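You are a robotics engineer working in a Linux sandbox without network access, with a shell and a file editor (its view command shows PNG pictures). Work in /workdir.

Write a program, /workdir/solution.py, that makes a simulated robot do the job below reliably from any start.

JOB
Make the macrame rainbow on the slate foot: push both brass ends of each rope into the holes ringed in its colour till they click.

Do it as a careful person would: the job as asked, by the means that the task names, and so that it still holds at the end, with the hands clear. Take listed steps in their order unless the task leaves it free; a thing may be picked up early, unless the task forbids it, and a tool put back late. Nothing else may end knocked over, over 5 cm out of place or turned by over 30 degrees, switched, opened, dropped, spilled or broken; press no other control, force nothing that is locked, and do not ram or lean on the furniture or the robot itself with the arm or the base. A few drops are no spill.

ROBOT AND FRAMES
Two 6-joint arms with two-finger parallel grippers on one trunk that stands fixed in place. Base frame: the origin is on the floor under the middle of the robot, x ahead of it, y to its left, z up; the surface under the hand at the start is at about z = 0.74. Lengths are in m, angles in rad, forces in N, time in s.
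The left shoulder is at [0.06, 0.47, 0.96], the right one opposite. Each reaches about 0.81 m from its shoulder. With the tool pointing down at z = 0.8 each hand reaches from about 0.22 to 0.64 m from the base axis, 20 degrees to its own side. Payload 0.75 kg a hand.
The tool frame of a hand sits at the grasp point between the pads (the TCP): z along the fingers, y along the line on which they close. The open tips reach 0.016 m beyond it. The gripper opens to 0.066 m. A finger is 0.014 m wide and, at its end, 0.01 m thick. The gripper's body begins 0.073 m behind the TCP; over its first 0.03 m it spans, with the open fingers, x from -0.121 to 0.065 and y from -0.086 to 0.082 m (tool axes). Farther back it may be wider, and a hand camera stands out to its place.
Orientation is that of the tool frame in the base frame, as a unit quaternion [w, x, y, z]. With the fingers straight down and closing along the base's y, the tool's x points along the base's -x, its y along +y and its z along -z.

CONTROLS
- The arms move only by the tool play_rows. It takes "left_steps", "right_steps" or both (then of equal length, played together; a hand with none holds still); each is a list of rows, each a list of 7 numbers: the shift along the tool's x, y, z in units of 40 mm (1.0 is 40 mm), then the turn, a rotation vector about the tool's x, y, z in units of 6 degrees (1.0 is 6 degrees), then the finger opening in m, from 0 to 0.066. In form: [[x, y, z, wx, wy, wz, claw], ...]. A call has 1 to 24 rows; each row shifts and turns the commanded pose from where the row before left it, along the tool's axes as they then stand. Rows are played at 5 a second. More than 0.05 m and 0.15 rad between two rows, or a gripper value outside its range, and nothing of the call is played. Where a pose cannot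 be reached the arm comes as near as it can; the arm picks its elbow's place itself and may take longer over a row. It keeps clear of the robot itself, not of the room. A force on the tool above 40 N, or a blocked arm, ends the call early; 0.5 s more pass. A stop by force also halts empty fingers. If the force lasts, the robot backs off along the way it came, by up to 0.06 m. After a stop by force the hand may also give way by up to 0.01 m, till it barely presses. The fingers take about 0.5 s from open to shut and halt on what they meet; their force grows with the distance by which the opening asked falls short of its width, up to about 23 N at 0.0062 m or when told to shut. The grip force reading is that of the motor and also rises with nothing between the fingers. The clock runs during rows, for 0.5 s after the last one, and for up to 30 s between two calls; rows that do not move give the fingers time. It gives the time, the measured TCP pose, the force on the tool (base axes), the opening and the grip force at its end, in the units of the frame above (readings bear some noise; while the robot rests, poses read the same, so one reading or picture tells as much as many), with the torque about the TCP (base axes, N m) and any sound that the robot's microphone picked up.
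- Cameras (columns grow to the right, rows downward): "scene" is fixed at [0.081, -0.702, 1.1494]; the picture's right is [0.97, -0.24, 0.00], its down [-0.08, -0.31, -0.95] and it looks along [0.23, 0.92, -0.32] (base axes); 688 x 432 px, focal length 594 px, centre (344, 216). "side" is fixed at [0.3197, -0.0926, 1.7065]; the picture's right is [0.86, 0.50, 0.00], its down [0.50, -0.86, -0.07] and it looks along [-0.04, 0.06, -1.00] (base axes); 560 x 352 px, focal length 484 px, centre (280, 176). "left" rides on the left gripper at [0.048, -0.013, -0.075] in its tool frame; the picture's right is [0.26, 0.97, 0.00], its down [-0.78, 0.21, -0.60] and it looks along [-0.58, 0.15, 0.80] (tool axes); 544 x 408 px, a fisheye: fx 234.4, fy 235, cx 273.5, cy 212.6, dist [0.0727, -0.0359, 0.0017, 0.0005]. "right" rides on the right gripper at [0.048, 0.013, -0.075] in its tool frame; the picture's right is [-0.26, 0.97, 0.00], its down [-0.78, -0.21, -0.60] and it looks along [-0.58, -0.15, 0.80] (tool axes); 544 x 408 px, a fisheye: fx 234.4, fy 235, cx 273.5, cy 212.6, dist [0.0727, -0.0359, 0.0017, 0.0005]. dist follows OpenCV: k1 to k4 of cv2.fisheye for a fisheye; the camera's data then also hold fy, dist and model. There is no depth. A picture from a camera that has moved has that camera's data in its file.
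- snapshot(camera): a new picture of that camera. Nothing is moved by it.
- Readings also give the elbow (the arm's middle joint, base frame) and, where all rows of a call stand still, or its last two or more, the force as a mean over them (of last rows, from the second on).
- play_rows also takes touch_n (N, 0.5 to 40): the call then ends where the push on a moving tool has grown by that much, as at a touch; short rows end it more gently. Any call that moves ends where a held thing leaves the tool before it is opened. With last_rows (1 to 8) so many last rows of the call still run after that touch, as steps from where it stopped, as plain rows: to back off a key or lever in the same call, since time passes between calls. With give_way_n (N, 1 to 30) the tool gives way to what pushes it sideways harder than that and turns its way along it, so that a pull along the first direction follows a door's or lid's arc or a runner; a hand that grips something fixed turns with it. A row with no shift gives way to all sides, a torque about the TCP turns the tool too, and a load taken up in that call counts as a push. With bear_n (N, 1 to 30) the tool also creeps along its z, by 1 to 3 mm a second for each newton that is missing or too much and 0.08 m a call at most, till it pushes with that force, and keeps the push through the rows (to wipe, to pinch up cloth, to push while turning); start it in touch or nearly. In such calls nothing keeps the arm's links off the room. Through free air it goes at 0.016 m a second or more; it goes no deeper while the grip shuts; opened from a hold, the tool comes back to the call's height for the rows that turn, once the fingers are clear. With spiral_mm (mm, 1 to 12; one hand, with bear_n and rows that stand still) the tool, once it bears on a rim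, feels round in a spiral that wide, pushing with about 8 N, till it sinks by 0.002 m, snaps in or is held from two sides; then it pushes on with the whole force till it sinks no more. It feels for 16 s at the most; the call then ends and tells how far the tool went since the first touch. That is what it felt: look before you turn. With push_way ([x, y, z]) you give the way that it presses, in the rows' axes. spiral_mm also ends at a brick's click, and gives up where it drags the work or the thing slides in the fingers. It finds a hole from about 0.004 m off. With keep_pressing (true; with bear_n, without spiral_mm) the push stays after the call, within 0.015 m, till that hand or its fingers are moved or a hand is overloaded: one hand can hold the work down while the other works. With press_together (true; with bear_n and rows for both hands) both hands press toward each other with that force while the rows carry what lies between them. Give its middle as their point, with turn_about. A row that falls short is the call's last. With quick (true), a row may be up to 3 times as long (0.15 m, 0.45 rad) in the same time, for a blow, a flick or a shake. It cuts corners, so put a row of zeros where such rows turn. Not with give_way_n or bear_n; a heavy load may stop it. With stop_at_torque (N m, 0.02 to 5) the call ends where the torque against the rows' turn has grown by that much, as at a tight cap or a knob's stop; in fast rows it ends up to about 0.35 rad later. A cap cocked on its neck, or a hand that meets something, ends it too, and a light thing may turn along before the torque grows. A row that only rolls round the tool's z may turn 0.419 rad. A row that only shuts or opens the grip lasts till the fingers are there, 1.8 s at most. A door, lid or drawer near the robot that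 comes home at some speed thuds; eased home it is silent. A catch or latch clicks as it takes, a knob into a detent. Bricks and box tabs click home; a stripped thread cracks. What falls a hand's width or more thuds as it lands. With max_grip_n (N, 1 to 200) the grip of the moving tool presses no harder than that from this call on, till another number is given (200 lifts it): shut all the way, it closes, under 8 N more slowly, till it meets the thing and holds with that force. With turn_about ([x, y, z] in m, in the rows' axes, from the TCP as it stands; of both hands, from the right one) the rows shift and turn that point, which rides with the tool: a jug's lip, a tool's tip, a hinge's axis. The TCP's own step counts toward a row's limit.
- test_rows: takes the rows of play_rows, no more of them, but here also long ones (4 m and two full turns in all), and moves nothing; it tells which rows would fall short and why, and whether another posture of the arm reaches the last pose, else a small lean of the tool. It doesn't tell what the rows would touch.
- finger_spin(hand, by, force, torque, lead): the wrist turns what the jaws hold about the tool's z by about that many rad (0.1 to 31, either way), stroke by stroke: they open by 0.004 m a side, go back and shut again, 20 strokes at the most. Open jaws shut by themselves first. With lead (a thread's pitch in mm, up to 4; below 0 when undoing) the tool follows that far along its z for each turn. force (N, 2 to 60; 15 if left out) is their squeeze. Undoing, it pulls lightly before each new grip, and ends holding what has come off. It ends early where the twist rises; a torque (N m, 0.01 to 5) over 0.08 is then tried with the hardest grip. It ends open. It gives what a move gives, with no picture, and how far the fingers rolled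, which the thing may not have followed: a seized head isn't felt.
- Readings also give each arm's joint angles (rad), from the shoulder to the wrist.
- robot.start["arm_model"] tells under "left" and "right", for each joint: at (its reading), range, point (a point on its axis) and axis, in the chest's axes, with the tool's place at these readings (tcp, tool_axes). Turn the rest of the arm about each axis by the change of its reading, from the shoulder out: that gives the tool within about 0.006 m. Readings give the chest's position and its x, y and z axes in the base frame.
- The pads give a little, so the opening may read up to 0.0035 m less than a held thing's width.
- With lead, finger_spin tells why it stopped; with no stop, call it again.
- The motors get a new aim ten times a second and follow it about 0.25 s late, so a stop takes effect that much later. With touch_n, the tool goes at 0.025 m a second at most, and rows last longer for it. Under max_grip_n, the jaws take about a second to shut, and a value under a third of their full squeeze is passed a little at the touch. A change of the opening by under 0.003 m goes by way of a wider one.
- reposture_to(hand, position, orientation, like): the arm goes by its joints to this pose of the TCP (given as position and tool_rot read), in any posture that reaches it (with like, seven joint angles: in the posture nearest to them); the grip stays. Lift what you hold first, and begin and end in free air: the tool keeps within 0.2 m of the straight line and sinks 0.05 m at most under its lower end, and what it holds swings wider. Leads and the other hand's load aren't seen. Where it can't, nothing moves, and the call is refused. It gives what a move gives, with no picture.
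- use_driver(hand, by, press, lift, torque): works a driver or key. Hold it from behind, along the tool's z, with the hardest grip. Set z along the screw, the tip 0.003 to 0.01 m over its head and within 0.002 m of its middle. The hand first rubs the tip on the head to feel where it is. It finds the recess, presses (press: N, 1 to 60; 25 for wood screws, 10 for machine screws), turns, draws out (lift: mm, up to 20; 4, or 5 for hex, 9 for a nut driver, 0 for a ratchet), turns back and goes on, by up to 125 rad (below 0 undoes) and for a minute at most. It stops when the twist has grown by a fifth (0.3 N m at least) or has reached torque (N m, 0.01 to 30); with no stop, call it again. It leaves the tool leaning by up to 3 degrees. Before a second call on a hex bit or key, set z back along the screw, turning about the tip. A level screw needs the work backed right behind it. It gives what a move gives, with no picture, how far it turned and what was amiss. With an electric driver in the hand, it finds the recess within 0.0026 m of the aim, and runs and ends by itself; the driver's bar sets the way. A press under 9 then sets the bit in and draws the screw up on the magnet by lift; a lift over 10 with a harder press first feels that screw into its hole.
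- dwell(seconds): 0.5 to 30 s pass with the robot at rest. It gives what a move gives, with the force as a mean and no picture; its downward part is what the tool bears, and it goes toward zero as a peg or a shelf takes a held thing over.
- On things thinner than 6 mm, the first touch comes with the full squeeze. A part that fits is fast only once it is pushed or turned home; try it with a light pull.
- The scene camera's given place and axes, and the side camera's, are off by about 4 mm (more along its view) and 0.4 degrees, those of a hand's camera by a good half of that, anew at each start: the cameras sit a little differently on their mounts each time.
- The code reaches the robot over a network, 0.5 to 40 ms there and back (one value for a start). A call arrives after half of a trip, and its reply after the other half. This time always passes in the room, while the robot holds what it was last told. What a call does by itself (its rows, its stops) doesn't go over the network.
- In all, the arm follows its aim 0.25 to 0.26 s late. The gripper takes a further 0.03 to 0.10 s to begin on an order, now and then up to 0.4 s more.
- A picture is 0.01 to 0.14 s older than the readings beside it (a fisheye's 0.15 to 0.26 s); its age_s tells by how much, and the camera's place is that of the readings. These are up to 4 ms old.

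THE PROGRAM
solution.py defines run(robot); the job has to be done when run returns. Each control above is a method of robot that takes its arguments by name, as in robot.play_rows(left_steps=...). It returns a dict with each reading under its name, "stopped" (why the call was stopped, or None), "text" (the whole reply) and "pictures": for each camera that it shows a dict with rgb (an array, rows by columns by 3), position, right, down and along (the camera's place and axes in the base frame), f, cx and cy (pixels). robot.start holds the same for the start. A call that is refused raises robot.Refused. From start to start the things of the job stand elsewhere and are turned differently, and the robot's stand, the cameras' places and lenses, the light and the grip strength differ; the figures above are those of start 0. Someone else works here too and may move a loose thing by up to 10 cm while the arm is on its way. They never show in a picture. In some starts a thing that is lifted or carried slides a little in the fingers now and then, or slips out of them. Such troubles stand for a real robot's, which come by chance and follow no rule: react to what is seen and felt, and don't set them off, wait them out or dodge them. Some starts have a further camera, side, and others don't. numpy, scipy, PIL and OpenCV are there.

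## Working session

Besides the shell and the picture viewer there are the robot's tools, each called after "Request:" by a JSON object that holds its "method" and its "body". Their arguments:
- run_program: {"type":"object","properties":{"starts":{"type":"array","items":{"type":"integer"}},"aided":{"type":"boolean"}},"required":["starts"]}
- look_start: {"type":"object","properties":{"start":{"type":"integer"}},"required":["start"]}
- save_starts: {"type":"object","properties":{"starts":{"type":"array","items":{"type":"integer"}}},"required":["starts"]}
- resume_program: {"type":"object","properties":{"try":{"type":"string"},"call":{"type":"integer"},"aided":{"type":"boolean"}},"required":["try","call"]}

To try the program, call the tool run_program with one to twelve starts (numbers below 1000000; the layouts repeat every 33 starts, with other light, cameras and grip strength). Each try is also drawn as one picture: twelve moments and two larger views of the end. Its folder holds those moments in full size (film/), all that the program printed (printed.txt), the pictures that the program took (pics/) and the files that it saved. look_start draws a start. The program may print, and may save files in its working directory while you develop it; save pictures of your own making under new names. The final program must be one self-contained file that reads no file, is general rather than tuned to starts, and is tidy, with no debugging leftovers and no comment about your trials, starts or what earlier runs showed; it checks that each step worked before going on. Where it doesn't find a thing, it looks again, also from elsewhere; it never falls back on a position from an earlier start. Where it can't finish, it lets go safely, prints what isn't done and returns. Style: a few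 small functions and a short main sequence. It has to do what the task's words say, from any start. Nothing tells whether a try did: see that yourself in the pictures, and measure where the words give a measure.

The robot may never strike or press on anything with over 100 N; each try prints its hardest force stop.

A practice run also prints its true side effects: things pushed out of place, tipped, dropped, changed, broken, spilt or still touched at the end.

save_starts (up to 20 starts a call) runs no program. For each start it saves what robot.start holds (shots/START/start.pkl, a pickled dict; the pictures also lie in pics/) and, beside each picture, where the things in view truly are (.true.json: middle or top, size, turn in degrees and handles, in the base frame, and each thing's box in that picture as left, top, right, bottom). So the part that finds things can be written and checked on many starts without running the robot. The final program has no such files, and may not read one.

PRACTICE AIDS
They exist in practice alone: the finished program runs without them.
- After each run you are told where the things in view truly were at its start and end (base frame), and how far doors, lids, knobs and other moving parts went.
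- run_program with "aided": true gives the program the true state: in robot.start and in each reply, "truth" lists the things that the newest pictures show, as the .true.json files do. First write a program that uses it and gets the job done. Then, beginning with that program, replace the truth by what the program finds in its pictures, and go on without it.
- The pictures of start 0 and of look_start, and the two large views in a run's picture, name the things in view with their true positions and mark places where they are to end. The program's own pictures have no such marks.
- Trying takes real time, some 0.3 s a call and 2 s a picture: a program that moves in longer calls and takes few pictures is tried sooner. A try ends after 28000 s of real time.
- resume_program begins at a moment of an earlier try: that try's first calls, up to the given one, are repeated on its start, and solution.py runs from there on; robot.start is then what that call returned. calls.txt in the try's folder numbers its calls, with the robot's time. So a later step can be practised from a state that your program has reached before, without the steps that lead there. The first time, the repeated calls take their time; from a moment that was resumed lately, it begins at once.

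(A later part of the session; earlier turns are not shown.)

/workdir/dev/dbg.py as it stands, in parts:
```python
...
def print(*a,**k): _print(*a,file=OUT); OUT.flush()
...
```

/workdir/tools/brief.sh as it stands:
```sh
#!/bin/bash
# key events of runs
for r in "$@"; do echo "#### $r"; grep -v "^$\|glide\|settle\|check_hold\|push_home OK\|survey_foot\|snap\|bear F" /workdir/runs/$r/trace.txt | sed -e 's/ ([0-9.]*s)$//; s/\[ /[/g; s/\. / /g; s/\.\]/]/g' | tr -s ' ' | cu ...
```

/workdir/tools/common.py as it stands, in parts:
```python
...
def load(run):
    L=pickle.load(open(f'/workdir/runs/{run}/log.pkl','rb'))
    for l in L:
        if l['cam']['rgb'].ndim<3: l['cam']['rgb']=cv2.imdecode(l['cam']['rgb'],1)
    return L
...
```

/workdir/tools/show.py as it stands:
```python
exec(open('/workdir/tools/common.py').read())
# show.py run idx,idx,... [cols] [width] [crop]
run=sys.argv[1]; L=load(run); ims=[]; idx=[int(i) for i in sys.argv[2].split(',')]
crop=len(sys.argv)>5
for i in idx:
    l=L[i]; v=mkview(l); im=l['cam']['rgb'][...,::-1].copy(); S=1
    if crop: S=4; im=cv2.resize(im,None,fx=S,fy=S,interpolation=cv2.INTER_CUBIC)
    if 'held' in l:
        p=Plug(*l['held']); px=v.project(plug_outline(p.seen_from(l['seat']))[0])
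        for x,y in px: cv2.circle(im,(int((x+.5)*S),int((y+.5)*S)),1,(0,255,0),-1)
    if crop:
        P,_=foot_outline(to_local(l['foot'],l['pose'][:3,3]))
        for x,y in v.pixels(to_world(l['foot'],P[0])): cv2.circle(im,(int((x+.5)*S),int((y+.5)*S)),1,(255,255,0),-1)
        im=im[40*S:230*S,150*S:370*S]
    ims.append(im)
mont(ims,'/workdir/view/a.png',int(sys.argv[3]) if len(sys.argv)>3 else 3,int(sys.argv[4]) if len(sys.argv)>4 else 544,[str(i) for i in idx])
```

```bash
cd /workdir && tools/brief.sh 027_start5 027_start0 027_start20 027_start2
```

```text
#### 027_start5
red rope: it was not found on the table
[19 18s v5] recover opening 0.066
red rope: it was not found on the table
[25 24s v7] recover opening 0.066
[40 37s v12] loose_ends red 0.85@[232 5 750][-0.1 1 0 ]
[40 37s v12] plan_grasp cost 2.16 at [232 5 750] (foot [-265 114 -22]) ax [-0.07 1 0.02] z [-0.43 0.46 -0.78] op 0.021 wrist 1
[40 37s v12] plan_drag cost 1.08 at [240 -148 748] (foot [-238 -37 -24]) ax [-0.47 -0.88 -0 ] z [-0.3 0.16 -0.94] op 0.021 wrist 1 shift [0.14 -0.24 0 ]
[55 76s v12] drag_clear done
[71 90s v17] loose_ends red 0.81@[381 -233 748][-0 1 -0]
[71 90s v17] plan_grasp cost 0.17 at [381 -233 748] (foot [-88 -104 -24]) ax [-0.03 1 -0.02] z [-0.03 0.45 -0.89] op 0.029 wrist 1
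[75 102s v18] refine_plug moved [0.8 -0.1 -0.4] score 0.91 close 0.97
[80 109s v19] pick_up held [2.6 -0.3 12.5] ang 64 fit 0.67 w 0.0144
red rope: the plug slipped out of the fingers
 [83 112.4 reposture_to] {'stopped': 'stopped (right hand): the held thing left the tool; the commanded pose is now the measured one', 'stopped (right hand)': 'the held t
[87 119s v20] recover opening 0.066
SEATED {'red': set(), 'yellow': set(), 'blue': set()}
#### 027_start0
[5 5s v1] FOOT MOVED [0.5026 -0.0615 -0.2087] [0.4956 -0.0739 -0.2669]
[28 27s v8] loose_ends red 0.58@[250 -22 747][-0 1 0]
[28 27s v8] plan_grasp cost 3.14 at [250 -22 747] (foot [-250 -18 -25]) ax [-0 1 0] z [-0.17 0.47 -0.87] op 0.029 wrist 1
[28 27s v8] plan_drag cost 0.77 at [278 -153 748] (foot [-188 -137 -24]) ax [-0.27 -0.96 -0 ] z [-0.04 0.01 -1 ] op 0.029 wrist 1 shift [0.1 -0.14 0 ]
[41 61s v8] drag_clear done
[57 75s v13] loose_ends red 0.78@[382 -154 748][0.4 0.9 -0 ]
[57 75s v13] plan_grasp cost 0.25 at [382 -154 748] (foot [-87 -109 -24]) ax [0.4 0.92 -0.02] z [0.17 0.42 -0.89] op 0.029 wrist -1
[61 87s v14] refine_plug moved [-0.3 0.1 0.1] score 0.86 close 0.89
[68 96s v15] pick_up held [3.9 -0 12.6] ang 59 fit 0.55 w 0.0143
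 [72] REFUSED reposture_to it found no way there; nothing moved
[78 112s v17] lift_out side 1
[84 121s v19] carry heading 16 held [4 0.2 11.2] ang 60 fit 0.77
[112 161s v22] enter_hole probe -1.0 depth 4.4 tip [-0.5 92.2 -4.4]
[118 176s v22] press True depth 16.7
[137 199s v26] loose_ends red 0.66@[358 14 790][0.1 0.6 -0.8]
[137 199s v26] plan_grasp cost 0.46 at [358 14 790] (foot [-154 47 18]) ax [0.1 0.6 -0.79] z [0.37 -0.26 -0.89] op 0.021 wrist 1
[145 213s v27] refine_plug moved [8.2 8 -7.2] score 0.22 close 0.13
red rope: the plug is not where it was seen
[145 213s v27] recover opening 0.066
[162 230s v31] loose_ends red 0.77@[389 41 765][-0.5 0.4 -0.7]
[162 230s v31] plan_grasp cost 0.52 at [389 41 765] (foot [-132 82 -7]) ax [-0.51 0.43 -0.75] z [0.52 0.35 -0.78] op 0.029 wrist 1
[166 240s v32] refine_plug moved [-0.2 0.2 -1.1] score 0.79 close 0.76
[171 247s v33] pick_up held [4.6 -0 11.5] ang 67 fit 0.50 w 0.0148
[178 253s v34] carry heading 0 held [4.4 0 12.3] ang 69 fit 0.62
[190 272s v35] enter_hole probe -1.0 depth 4.4 tip [-0.6 -91.5 -4.4]
[195 282s v35] press True depth 15.7
[205 294s v37] inspect {'red': {1, -1}, 'yellow': set(), 'blue': set()}
[220 308s v42] loose_ends yellow 0.81@[281 -70 747][0 1 -0] 0.69@[306 -67 751][-0.1 1 -0.3]
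[220 308s v42] plan_grasp cost 0.67 at [306 -67 751] (foot [-181 -47 -21]) ax [-0.06 0.95 -0.3 ] z [-0.19 0.18 -0.97] op 0.029 wrist 1
[227 325s v43] refine_plug moved [0.1 1 -2.9] score 0.77 close 0.86
yellow rope: something is in the fingers' way
[235 338s v43] recover opening 0.066
[252 352s v48] loose_ends yellow 0.61@[308 -66 748][-0.1 1 0 ] 0.60@[315 -64 775][-0.1 1 -0.2]
[252 352s v48] plan_grasp cost 0.14 at [315 -64 775] (foot [-172 -42 3]) ax [-0.13 0.97 -0.23] z [-0.29 0.36 -0.89] op 0.029 wrist 1
[259 367s v49] refine_plug moved [-2.3 -2.5 -12.5] score 0.65 close 0.73
yellow rope: the fingers did not close on the ferrule
[269 382s v49] recover opening 0.066
SEATED {'red': {1, -1}, 'yellow': set(), 'blue': set()}
#### 027_start20
[28 28s v8] loose_ends red 0.64@[278 -11 747][0.2 1 -0 ]
[28 28s v8] plan_grasp cost 1.14 at [278 -11 747] (foot [-268 146 -25]) ax [0.21 0.98 -0.01] z [-0.03 0.48 -0.88] op 0.029 wrist 1
[33 38s v9] refine_plug moved [0.2 -0 0.3] score 0.78 close 0.87
[40 48s v10] pick_up held [5.3 -0.2 17.4] ang 58 fit 0.53 w 0.0145
[48 57s v12] lift_out side -1
[54 65s v14] carry heading 0 held [5.2 0.2 16.9] ang 60 fit 0.67
[61 76s v15] enter_hole probe -1.0 depth 5.9 tip [ 0.3 -92.3 -5.9]
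[66 85s v15] press True depth 13.8
[88 111s v19] loose_ends red 0.85@[534 -195 791][-0.7 -0 -0.7]
[88 111s v19] plan_grasp cost 0.35 at [534 -195 791] (foot [-13 -42 19]) ax [-0.7 -0.02 -0.71] z [0.21 -0.47 -0.86] op 0.029 wrist 1
[92 120s v20] refine_plug moved [0.1 0 -0.1] score 0.88 close 0.84
[97 128s v21] pick_up held [4 0 13.7] ang 70 fit 0.33 w 0.0143
[105 135s v22] carry heading 0 held [4.1 0 12.6] ang 72 fit 0.82
[113 148s v23] enter_hole probe -1.0 depth 3.7 tip [1.5 91.6 -3.7]
[118 158s v23] press True depth 13.5
[128 169s v25] inspect {'red': {1, -1}, 'yellow': set(), 'blue': set()}
[144 184s v30] loose_ends yellow 0.80@[437 -58 749][0.1 1 -0 ] 0.69@[437 -73 748][-0.2 1 0 ]
[144 184s v30] plan_grasp cost 0.40 at [437 -58 749] (foot [-107 96 -23]) ax [0.13 0.99 -0.02] z [-0.01 0.46 -0.89] op 0.029 wrist 1
[151 198s v31] refine_plug moved [-0.1 0 0.1] score 0.87 close 0.89
[156 204s v32] pick_up held [3.4 0.2 14.1] ang 61 fit 0.53 w 0.0142
[164 214s v34] lift_out side 1
[170 222s v36] carry heading 12 held [3.6 0.4 13.8] ang 59 fit 0.58
[179 237s v37] enter_hole probe -1.0 depth 4.5 tip [0.7 64.3 -4.5]
[185 252s v37] press True depth 15.0
[207 278s v41] loose_ends yellow 0.94@[494 -148 764][-0.5 0 -0.9]
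[207 278s v41] plan_grasp cost 0.82 at [494 -148 764] (foot [-49 6 -8]) ax [-0.52 0.02 -0.85] z [0.5 0.06 -0.86] op 0.029 wrist 1
[211 290s v42] refine_plug moved [-0.1 -0.2 0.1] score 0.96 close 0.92
[216 297s v43] pick_up held [2.5 -0.4 10.9] ang 58 fit 0.36 w 0.0145
[222 303s v44] carry heading -16 held [2.5 -0 10 ] ang 59 fit 0.59
[230 316s v45] enter_hole probe -1.0 depth 4.1 tip [ 0.8 -64 -4.1]
[235 326s v45] press True depth 14.2
[245 337s v47] inspect {'red': {1, -1}, 'yellow': {1, -1}, 'blue': set()}
[261 351s v52] loose_ends blue 0.72@[391 -233 749][-0.4 0.9 -0 ] 0.65@[427 -217 749][-0.4 0.9 -0 ]
[261 351s v52] plan_grasp cost 0.00 at [391 -233 749] (foot [-152 -77 -23]) ax [-0.38 0.93 -0.02] z [-0.16 0.42 -0.89] op 0.029 wrist 1
[267 366s v53] refine_plug moved [0 0.5 -0.1] score 0.82 close 0.91
[272 373s v54] pick_up held [2.8 -0.1 12 ] ang 63 fit 0.65 w 0.0143
[280 382s v56] lift_out side -1
[286 391s v58] carry heading -16 held [2.7 0.1 13.3] ang 62 fit 0.67
[295 405s v59] enter_hole probe -1.0 depth 4.7 tip [ 0.8 -36.4 -4.7]
[300 415s v59] press True depth 13.7
[322 440s v63] loose_ends blue 0.60@[539 -135 800][-0.1 0.2 -1 ]
[322 440s v63] plan_grasp cost 0.55 at [539 -135 800] (foot [-2 20 28]) ax [-0.09 0.22 -0.97] z [0.84 0.17 -0.52] op 0.029 wrist 1
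[325 450s v64] refine_plug moved [0 -0.1 -0 ] score 0.78 close 0.91
[331 458s v65] pick_up held [2.3 -0.1 14.8] ang 71 fit 0.56 w 0.0147
[337 463s v66] carry heading 4 held [2.3 0.1 14.2] ang 70 fit 0.85
[349 479s v69] enter_hole probe -1.0 depth 4.6 tip [-1.2 35.6 -4.6]
[354 489s v69] press True depth 13.7
[364 500s v71] inspect {'red': {1, -1}, 'yellow': {1, -1}, 'blue': {1, -1}}
SEATED {'red': {1, -1}, 'yellow': {1, -1}, 'blue': {1, -1}}
#### 027_start2
[5 5s v1] FOOT MOVED [0.5176 -0.0891 -0.131 ] [0.5072 -0.0806 -0.108 ]
[30 29s v8] loose_ends red 0.75@[295 20 748][0.1 1 -0 ] 0.72@[255 22 749][0.2 1 0 ]
[30 29s v8] plan_grasp cost 0.85 at [295 20 748] (foot [-221 76 -24]) ax [0.1 0.99 -0.01] z [0.05 0.46 -0.89] op 0.029 wrist 1
[35 40s v9] refine_plug moved [0.1 -0 0.1] score 0.86 close 0.92
[42 50s v10] pick_up held [1.4 0.1 12.4] ang 63 fit 0.56 w 0.0142
[50 60s v12] lift_out side 1
[56 68s v14] carry heading 4 held [1.6 -0.1 12.5] ang 63 fit 0.70
[84 110s v17] enter_hole probe -1.0 depth 3.9 tip [-0.4 92.2 -3.9]
[89 120s v17] press True depth 13.7
[109 143s v21] loose_ends red 0.92@[457 -46 763][-0.5 0.1 -0.8]
[109 143s v21] plan_grasp cost 0.66 at [457 -46 763] (foot [-52 28 -9]) ax [-0.55 0.1 -0.83] z [0.48 0.02 -0.88] op 0.029 wrist 1
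[113 152s v22] refine_plug moved [-0 -0 0] score 0.95 close 0.91
[118 159s v23] pick_up held [4.2 -0.4 12.9] ang 64 fit 0.53 w 0.0143
[125 166s v24] carry heading -0 held [4 -0.3 11.9] ang 65 fit 0.68
[151 201s v27] enter_hole probe -1.0 depth 6.3 tip [-0.4 -92.2 -6.3]
[156 211s v27] press True depth 17.3
[166 222s v29] inspect {'red': {1, -1}, 'yellow': set(), 'blue': set()}
[181 237s v34] loose_ends yellow 0.88@[371 24 749][0.2 1 -0 ]
[181 237s v34] plan_grasp cost 0.16 at [371 24 749] (foot [-145 87 -23]) ax [0.16 0.99 -0.01] z [0.01 0.46 -0.89] op 0.029 wrist 1
[186 251s v35] refine_plug moved [-0.2 0.3 -0.1] score 0.92 close 0.91
[192 259s v36] pick_up held [1.2 -0.3 14.8] ang 61 fit 0.58 w 0.0140
[200 269s v38] lift_out side 1
[206 277s v40] carry heading 8 held [1.4 -0 14.6] ang 60 fit 0.71
[218 296s v41] enter_hole probe -1.0 depth 3.8 tip [1.5 64 -3.8]
[224 312s v41] press True depth 16.2
[243 333s v45] loose_ends yellow 0.92@[457 -60 764][-0.4 0.1 -0.9]
[243 333s v45] plan_grasp cost 1.64 at [457 -60 764] (foot [-48 15 -8]) ax [-0.4 0.14 -0.9 ] z [0.48 -0.08 -0.87] op 0.029 wrist 1
[247 346s v46] refine_plug moved [-0.1 -0.1 0.2] score 0.95 close 0.91
[254 355s v47] pick_up held [-1.4 -0.1 14.4] ang 54 fit 0.30 w 0.0145
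[260 361s v48] carry heading -0 held [-0.6 0.1 12.8] ang 51 fit 0.62
[272 380s v49] enter_hole probe -1.0 depth 3.8 tip [ 1.1 -63.9 -3.8]
[277 390s v49] press True depth 14.0
[287 401s v51] inspect {'red': {1, -1}, 'yellow': {1, -1}, 'blue': set()}
[302 414s v56] loose_ends blue 0.70@[376 -99 749][0.1 1 -0.1] 0.65@[416 -102 750][0.1 1 -0.1]
[302 414s v56] plan_grasp cost 0.05 at [376 -99 749] (foot [-123 -34 -23]) ax [0.09 1 -0.05] z [0.04 0.42 -0.91] op 0.029 wrist 1
[309 428s v57] refine_plug moved [-0 -0 0.1] score 0.80 close 0.88
[318 441s v58] pick_up held [2.4 -0.2 12.4] ang 65 fit 0.61 w 0.0144
[326 450s v60] lift_out side -1
[332 459s v62] carry heading -12 held [2.7 0.2 11.2] ang 63 fit 0.68
[348 482s v64] enter_hole probe -1.0 depth 3.9 tip [ 1.2 -36.3 -3.9]
[353 492s v64] press True depth 13.9
[372 514s v68] loose_ends blue 0.85@[496 -64 799][-0.2 0.2 -1 ]
[372 514s v68] plan_grasp cost 0.69 at [496 -64 799] (foot [-7 17 27]) ax [-0.2 0.22 -0.95] z [0.77 0.24 -0.59] op 0.029 wrist 1
[377 528s v69] refine_plug moved [-0 0 0] score 0.91 close 0.90
[383 536s v70] pick_up held [5.7 0 10.8] ang 64 fit 0.62 w 0.0143
[389 541s v71] carry heading 20 held [6 0.4 8.7] ang 64 fit 0.77
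[400 557s v72] enter_hole probe -1.0 depth 3.9 tip [-0.2 36.5 -3.9]
[407 578s v72] press True depth 21.3
[417 590s v74] inspect {'red': {1, -1}, 'yellow': {1, -1}, 'blue': {1, -1}}
SEATED {'red': {1, -1}, 'yellow': {1, -1}, 'blue': {1, -1}}
```

View /workdir/runs/027_start2/film.png

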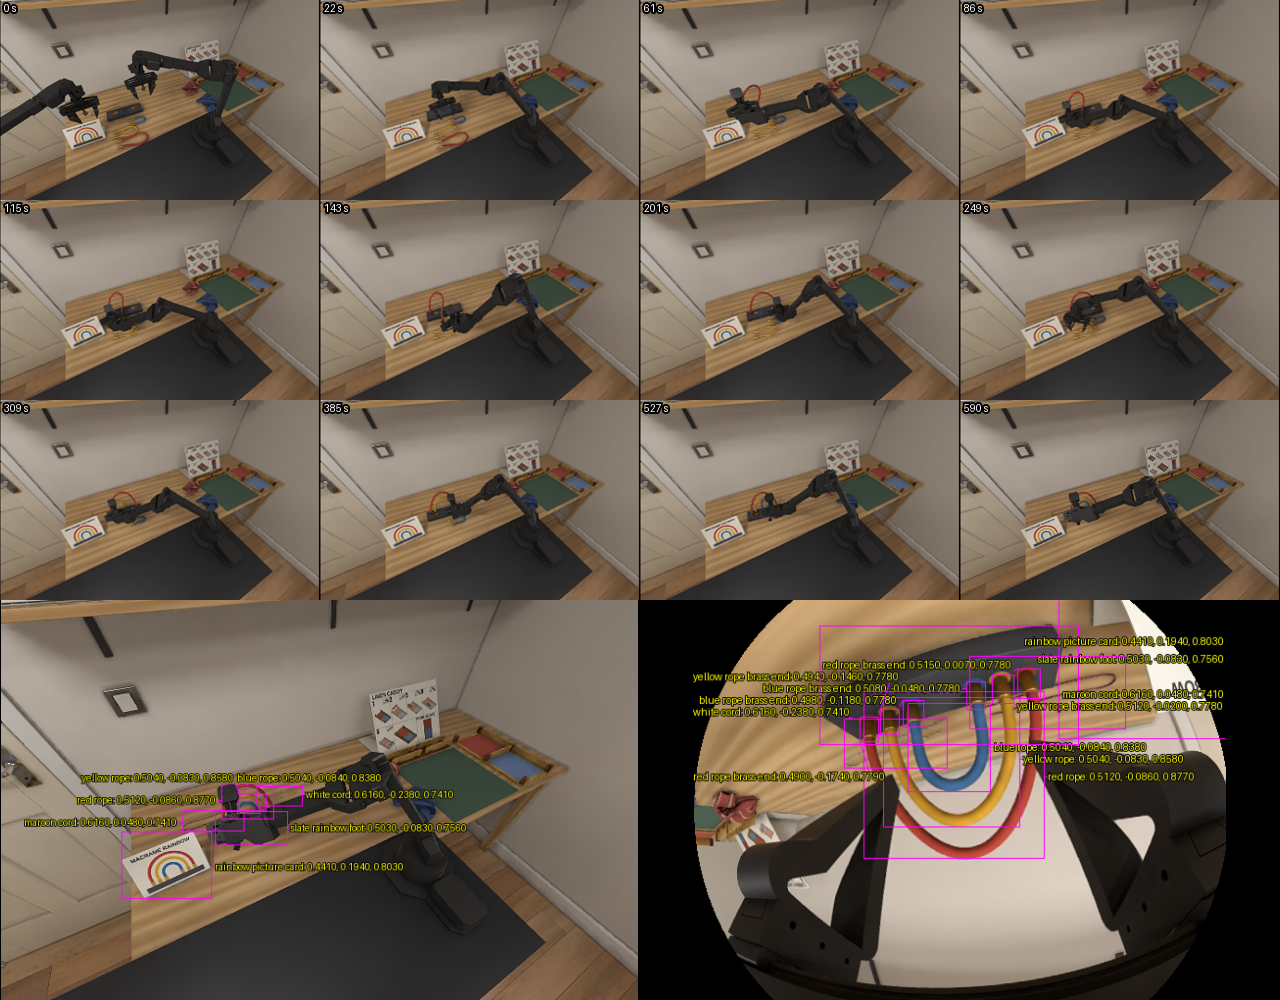

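```bash
cd /workdir && python tools/show.py 027_start5 1,2,3,4,5,6,7,8,9 3 420 && cp view/a.png view/b.png && python tools/show.py 027_start0 23,24,25,26,27,28,31,32,33 3 480; cat tools/common.py
```

```text
import pickle,time,sys,glob,os
exec(''.join(open(f).read() for f in sorted(glob.glob('/workdir/src/p?.py'))))
sys.path.insert(0,'/workdir/tools'); from mont import mont
np.set_printoptions(precision=3,suppress=True,linewidth=200)
def load(run):
    L=pickle.load(open(f'/workdir/runs/{run}/log.pkl','rb'))
    for l in L:
        if l['cam']['rgb'].ndim<3: l['cam']['rgb']=cv2.imdecode(l['cam']['rgb'],1)
    return L
def mkview(l):
    v=View(l['cam'],l['seat'],max(l['op'],0)); v.pose=l['pose']; return v
def truths(Ls,foot):
    """true plugs (centres in my frame) from log entries"""
    T={}; ft=None
    for l in Ls:
        for t in l['truth'] or []:
            if 'brass' in t['name']: T[(t['name'],tuple(np.round(t['centre'],2)))]=t
            if 'slate' in t['name']: ft=t
    Ft=pose(np.array(ft['centre'])+[0,0,0.016],turn(Z*np.radians((ft['yaw']+180)%180-90)))
    M=foot@np.linalg.inv(Ft)
    return [(t['name'].split()[0],to_world(M,np.array(t['centre'])),t['tilt']) for t in T.values()]
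def draw(v,plugs,im=None):
    im=v.picture['rgb'][...,::-1].copy() if im is None else im
    for p in plugs:
        a,b=v.pixels(np.array([p.centre-0.013*p.axis,p.tip()])); c={'red':(0,0,255),'blue':(255,80,0),'yellow':(0,255,0)}.get(p.colour,(255,255,255))
        cv2.line(im,tuple((a*4).astype(int)),tuple((b*4).astype(int)),c,1,cv2.LINE_AA,2); cv2.circle(im,tuple((b*4).astype(int)),6,c,-1,cv2.LINE_AA,2)
    return im
```

View /workdir/view/b.png

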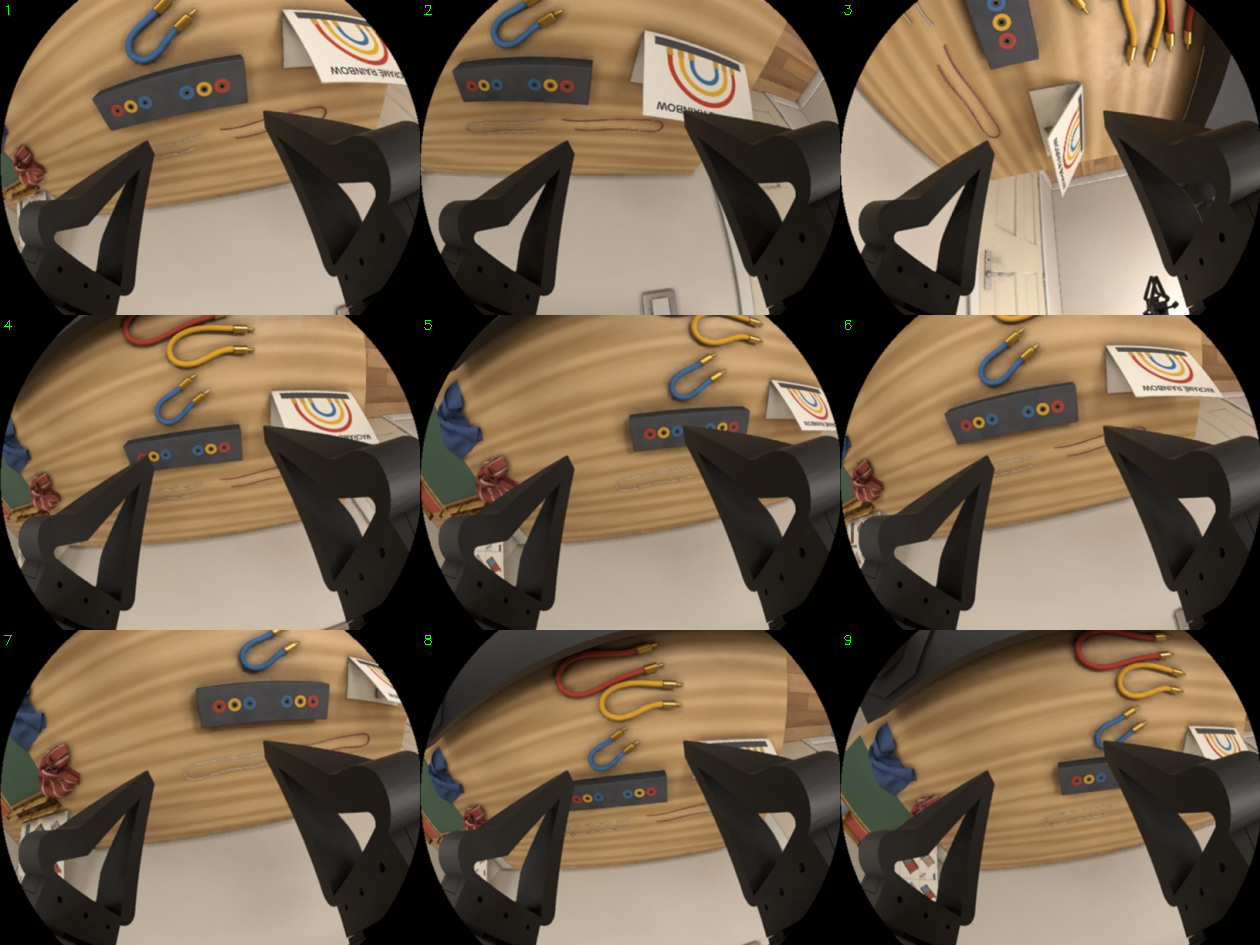

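View /workdir/view/a.png

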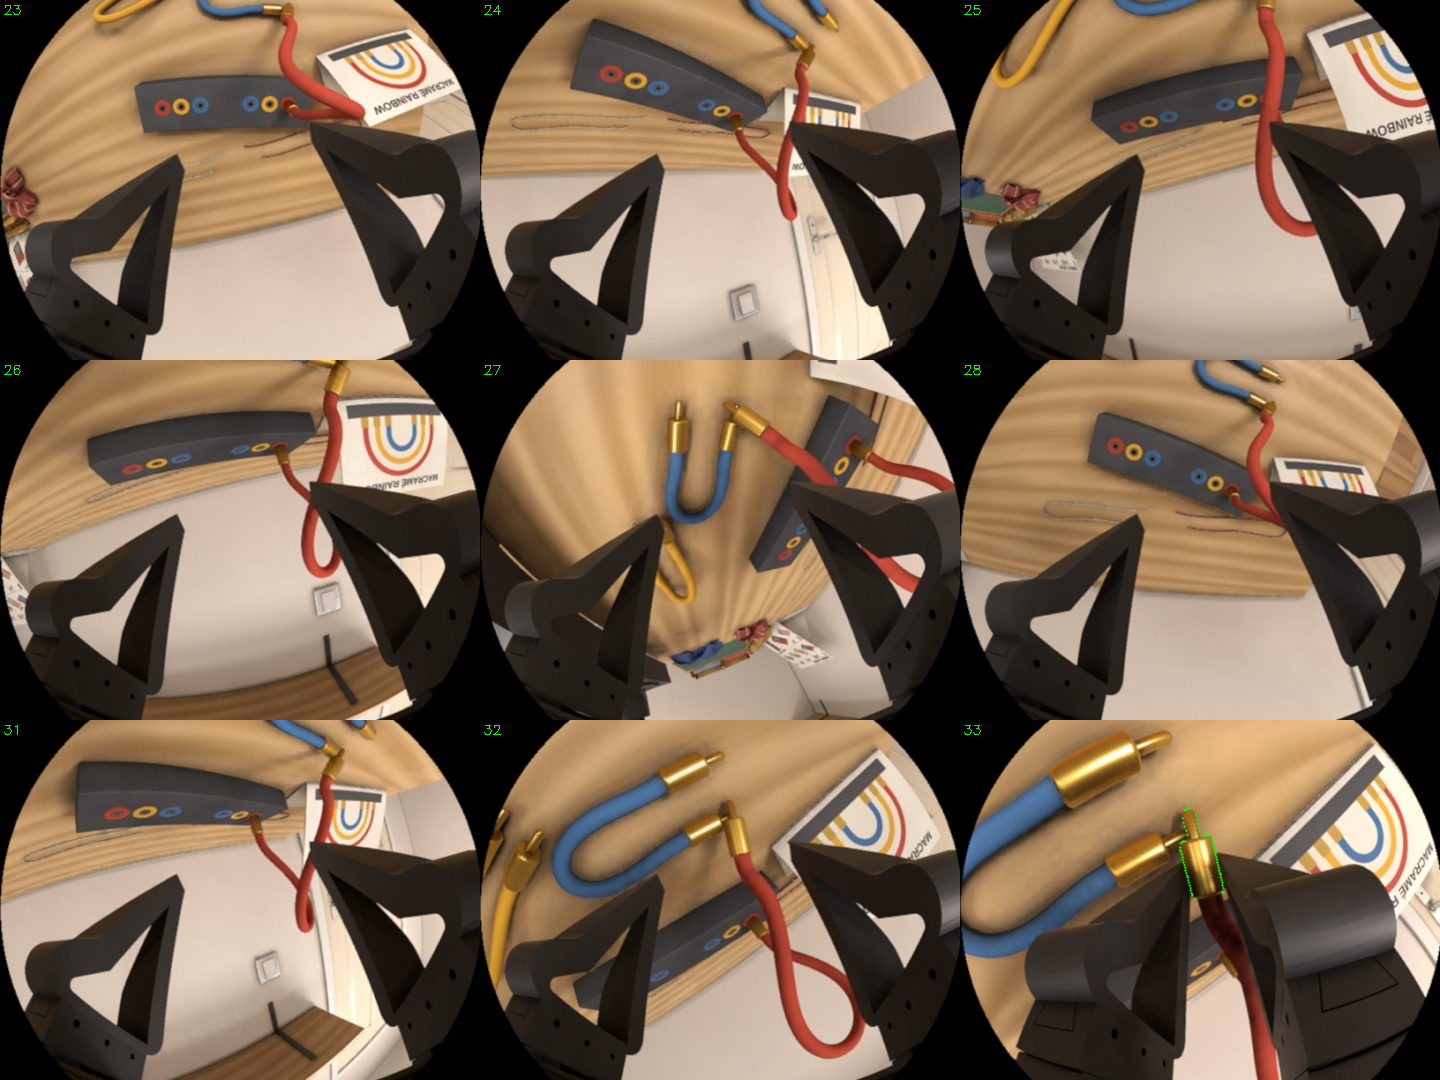

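```bash
cd /workdir && python tools/show.py 027_start0 38,39,40,41,42,43,46,47,48,49 4 440; sed -n '/\[220 /,$p' runs/027_start0/trace.txt | cut -c1-150 | head -30
```

```text
[220 308s v42] loose_ends yellow 0.81@[281. -70. 747.][ 0.  1. -0.] 0.69@[306. -67. 751.][-0.1  1.  -0.3] (7.4s)
[220 308s v42] plan_grasp cost 0.67 at [306. -67. 751.] (foot [-181.  -47.  -21.]) ax [-0.06  0.95 -0.3 ] z [-0.19  0.18 -0.97] op 0.029 wrist 1 (1.3s
[227 325s v43] refine_plug moved [ 0.1  1.  -2.9] score 0.77 close 0.86 (0.3s)
[228 328s v43]      settle miss [ 0.6 -0.2 -0.3] [-0.  -0.  -0.2] F [-0.  2.  2.]
[229 330s v43]      glide miss [ 3.9 -0.2  7. ] [-0.4  0.5 -0.1] F [-3. -7. 12.]
yellow rope: something is in the fingers' way
[233 334s v43]      glide miss [ 0.9 -1.1 -1.8] [ 0.1  0.1 -0.1] F [ 3.  4. -5.]
[234 336s v43]      glide miss [-2.4 -1.6 -1. ] [ 0.2 -0.4  0.2] F [ 2.  2. -4.]
[235 338s v43] recover opening 0.066 (7.2s)
[252 352s v48] loose_ends yellow 0.61@[308. -66. 748.][-0.1  1.   0. ] 0.60@[315. -64. 775.][-0.1  1.  -0.2] (4.8s)
[252 352s v48] plan_grasp cost 0.14 at [315. -64. 775.] (foot [-172.  -42.    3.]) ax [-0.13  0.97 -0.23] z [-0.29  0.36 -0.89] op 0.029 wrist 1 (1.5s
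[259 367s v49] refine_plug moved [ -2.3  -2.5 -12.5] score 0.65 close 0.73 (0.2s)
[261 371s v49]      settle miss [ 0.4 -0.3 -0.8] [ 0.1 -0.3  0.1] F [-4. -6.  1.]
[262 373s v49]      glide miss [1.7 1.  1.4] [-0.1  0.1 -0. ] F [-0. -0.  2.]
yellow rope: the fingers did not close on the ferrule
[267 379s v49]      glide miss [-1.8 -1.8 -4.8] [ 0.6 -0.7 -0. ] F [-0.  1. -5.]
[268 381s v49]      glide miss [-1.2  0.1  0.1] [-0.1 -0.1 -0.1] F [ 0.  2. -4.]
[269 382s v49] recover opening 0.066 (7.3s)
SEATED {'red': {1, -1}, 'yellow': set(), 'blue': set()}
```

View /workdir/view/a.png

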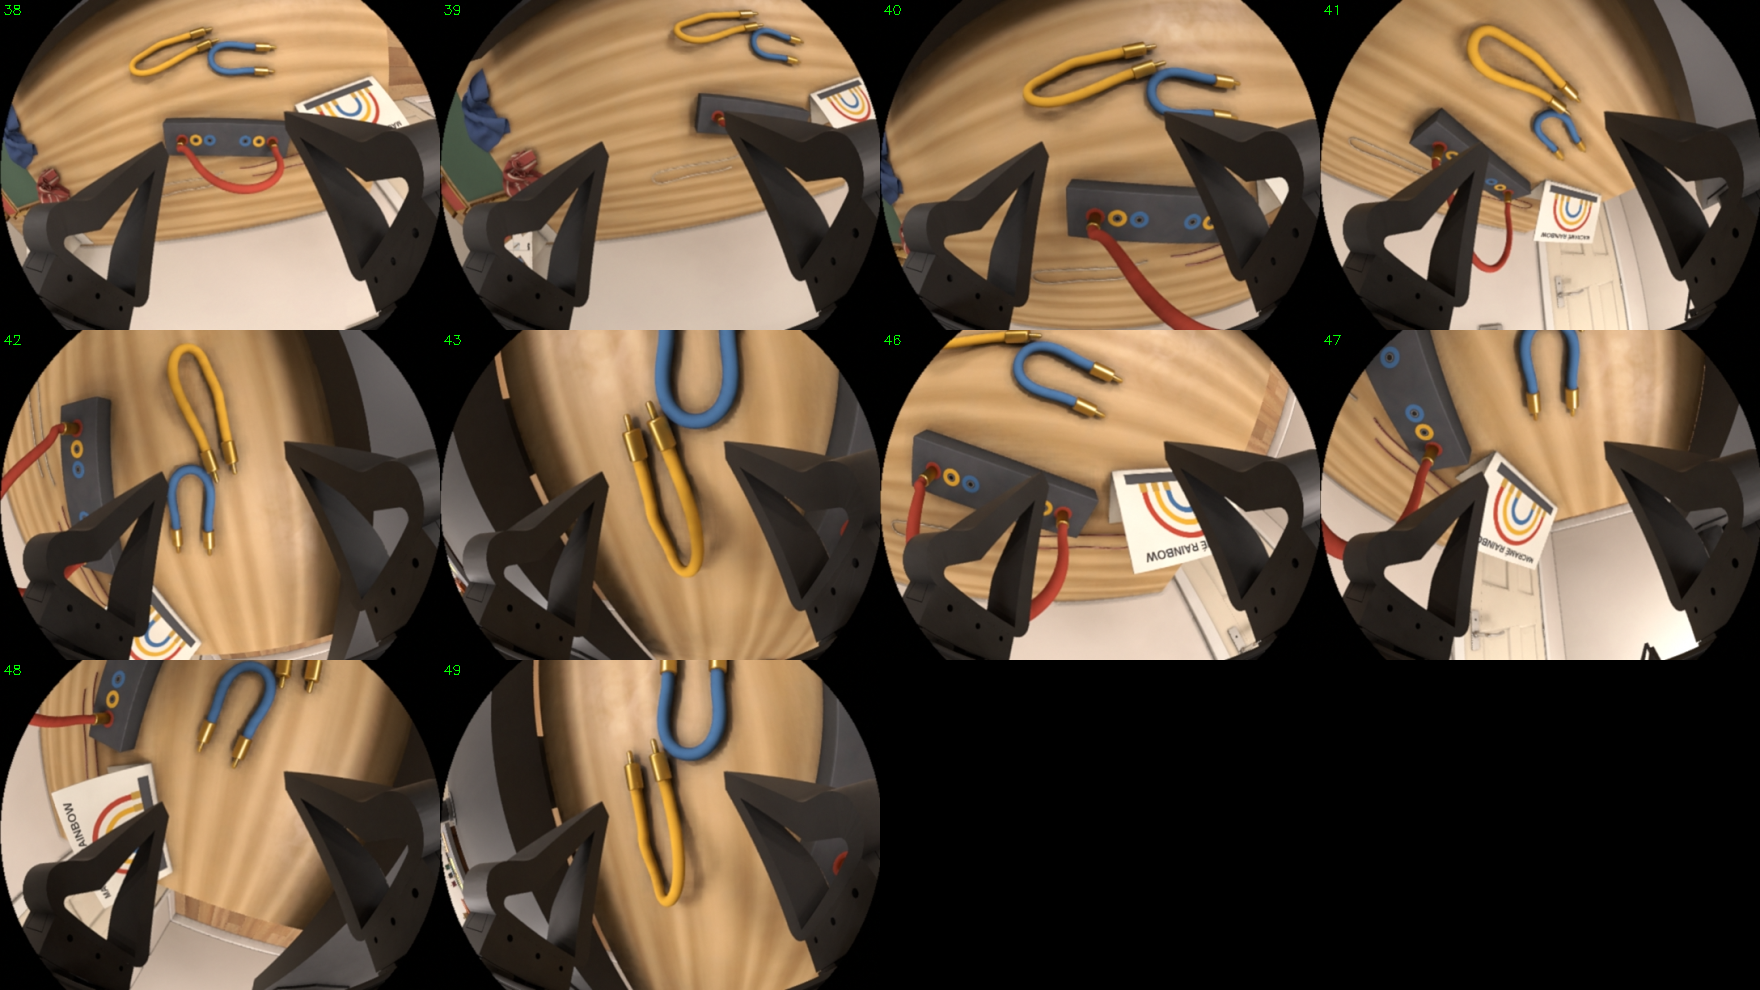

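```bash
cd /workdir && cat > tools/moves.py <<'E'
import pickle,sys,numpy as np
# moves.py RUN.. : when card, foot and cords moved
for run in sys.argv[1:]:
    L=pickle.load(open(f'/workdir/runs/{run}/log.pkl','rb')); last={}; out=[]
    for i,l in enumerate(L):
        for t in l['truth'] or []:
            n=t['name']
            if 'rope' in n or 'centre' not in t: continue
            p=np.r_[t['centre'],np.radians(t.get('yaw') or 0)*0.1*('cord' not in n)]
            if n in last and np.abs(p-last[n][1]).max()>0.003:
                d=p-last[n][1]; out.append('%s v%d-%d (%s) %s %.0fdeg'%(n.split()[-1],last[n][0],i,l['fn'][-2],(d[:3]*1000).round().astype(int),np.degrees(d[3]*10)))
            last[n]=(i,p)
    print(run,'; '.join(out))
E
python tools/moves.py 027_start2 027_start20 027_start0; sed -n '/\[56 68s/,/\[89 120/p' runs/027_start2/trace.txt | cut -c1-170
```

```text
027_start2 card v13-14 (g) [10  1  0] 6deg; card v14-15 (g) [ 4 -1  0] 2deg; card v17-18 (views_of) [2 5 0] 1deg; foot v27-28 (views_of) [-3 -1  0] -1deg
027_start20 foot v45-46 (views_of) [-2 -1  0] -2deg
027_start0 
[56 68s v14] check_hold c [ 1.6 -0.1 12.5] ang 62.7 yaw 0.4 fit 0.70 tip [-0.2 94.4 15.1] rings 74 F [ -7. -12.   3.] w 0.0142 (3.1s)
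[56 68s v14] carry heading 4 held [ 1.6 -0.1 12.5] ang 63 fit 0.70 (20.0s)
[63 80s v14]      settle miss [-0.9 -0.8 -2.8] [ 0.   0.1 -0.5] F [ 4.  7. -5.]
[64 80s v15] check_hold c [ 1.3 -0.1 13.1] ang 59.6 yaw 0.1 fit 0.56 tip [ 0.2 90.9  0.2] rings 38 F [ 4.  7. -5.] w 0.0142 (2.8s)
[71 90s v15]      settle miss [0.4 0.  0.9] [-0.  -0.1 -0.4] F [ 2.  4. -4.]
[72 90s v16] check_hold c [ 1.7 -0.1 12.4] ang 61.5 yaw 0.2 fit 0.70 tip [-2.4 91.7  3.8] rings 58 F [ 2.  4. -4.] w 0.0142 (2.2s)
[79 102s v16]      settle miss [-2.1 -0.8 -3.1] [-0.2  0.  -0.8] F [ 7. 13. -6.]
[80 102s v17] check_hold c [ 1.7 -0.1 12.4] ang 63.5 yaw 0.3 fit 0.70 tip [-4.1 90.7  0.3] rings 36 F [ 7. 13. -6.] w 0.0142 (2.0s)
[81 105s v17]      glide miss [ 1.  -1.8  0.4] [0.3 0.3 0.1] F [ -7. -11.   3.]
[82 107s v17]      glide miss [0.7 0.5 1.7] [-0.1 -0.   0.4] F [-2. -4.  3.]
[83 108s v17]      glide miss [ 1.4 -0.1  2.5] [ 0.  -0.2  0.1] F [ -5. -10.   6.]
[84 110s v17]      glide miss [1.4 0.1 2. ] [ 0.  -0.3  0.1] F [ 1. -1.  5.]
[84 110s v17] enter_hole probe -1.0 depth 3.9 tip [-0.4 92.2 -3.9] (73.9s)
   [85] bear F [-0.9, -3.4, 19.3] z 0.7915
   [85 115.1 play_rows] {'heard': 'snap'}
[87 118s v17]      glide miss [-0.  -0.1 -6.7] [-0.1  0.2 -0.6] F [ 8. 14. -9.]
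[88 119s v17]      glide miss [-0.7 -0.4 -6.3] [ 0.1  0.6 -0.4] F [ 10.  15. -13.]
[89 120s v17] press True depth 13.7 (17.3s)
```

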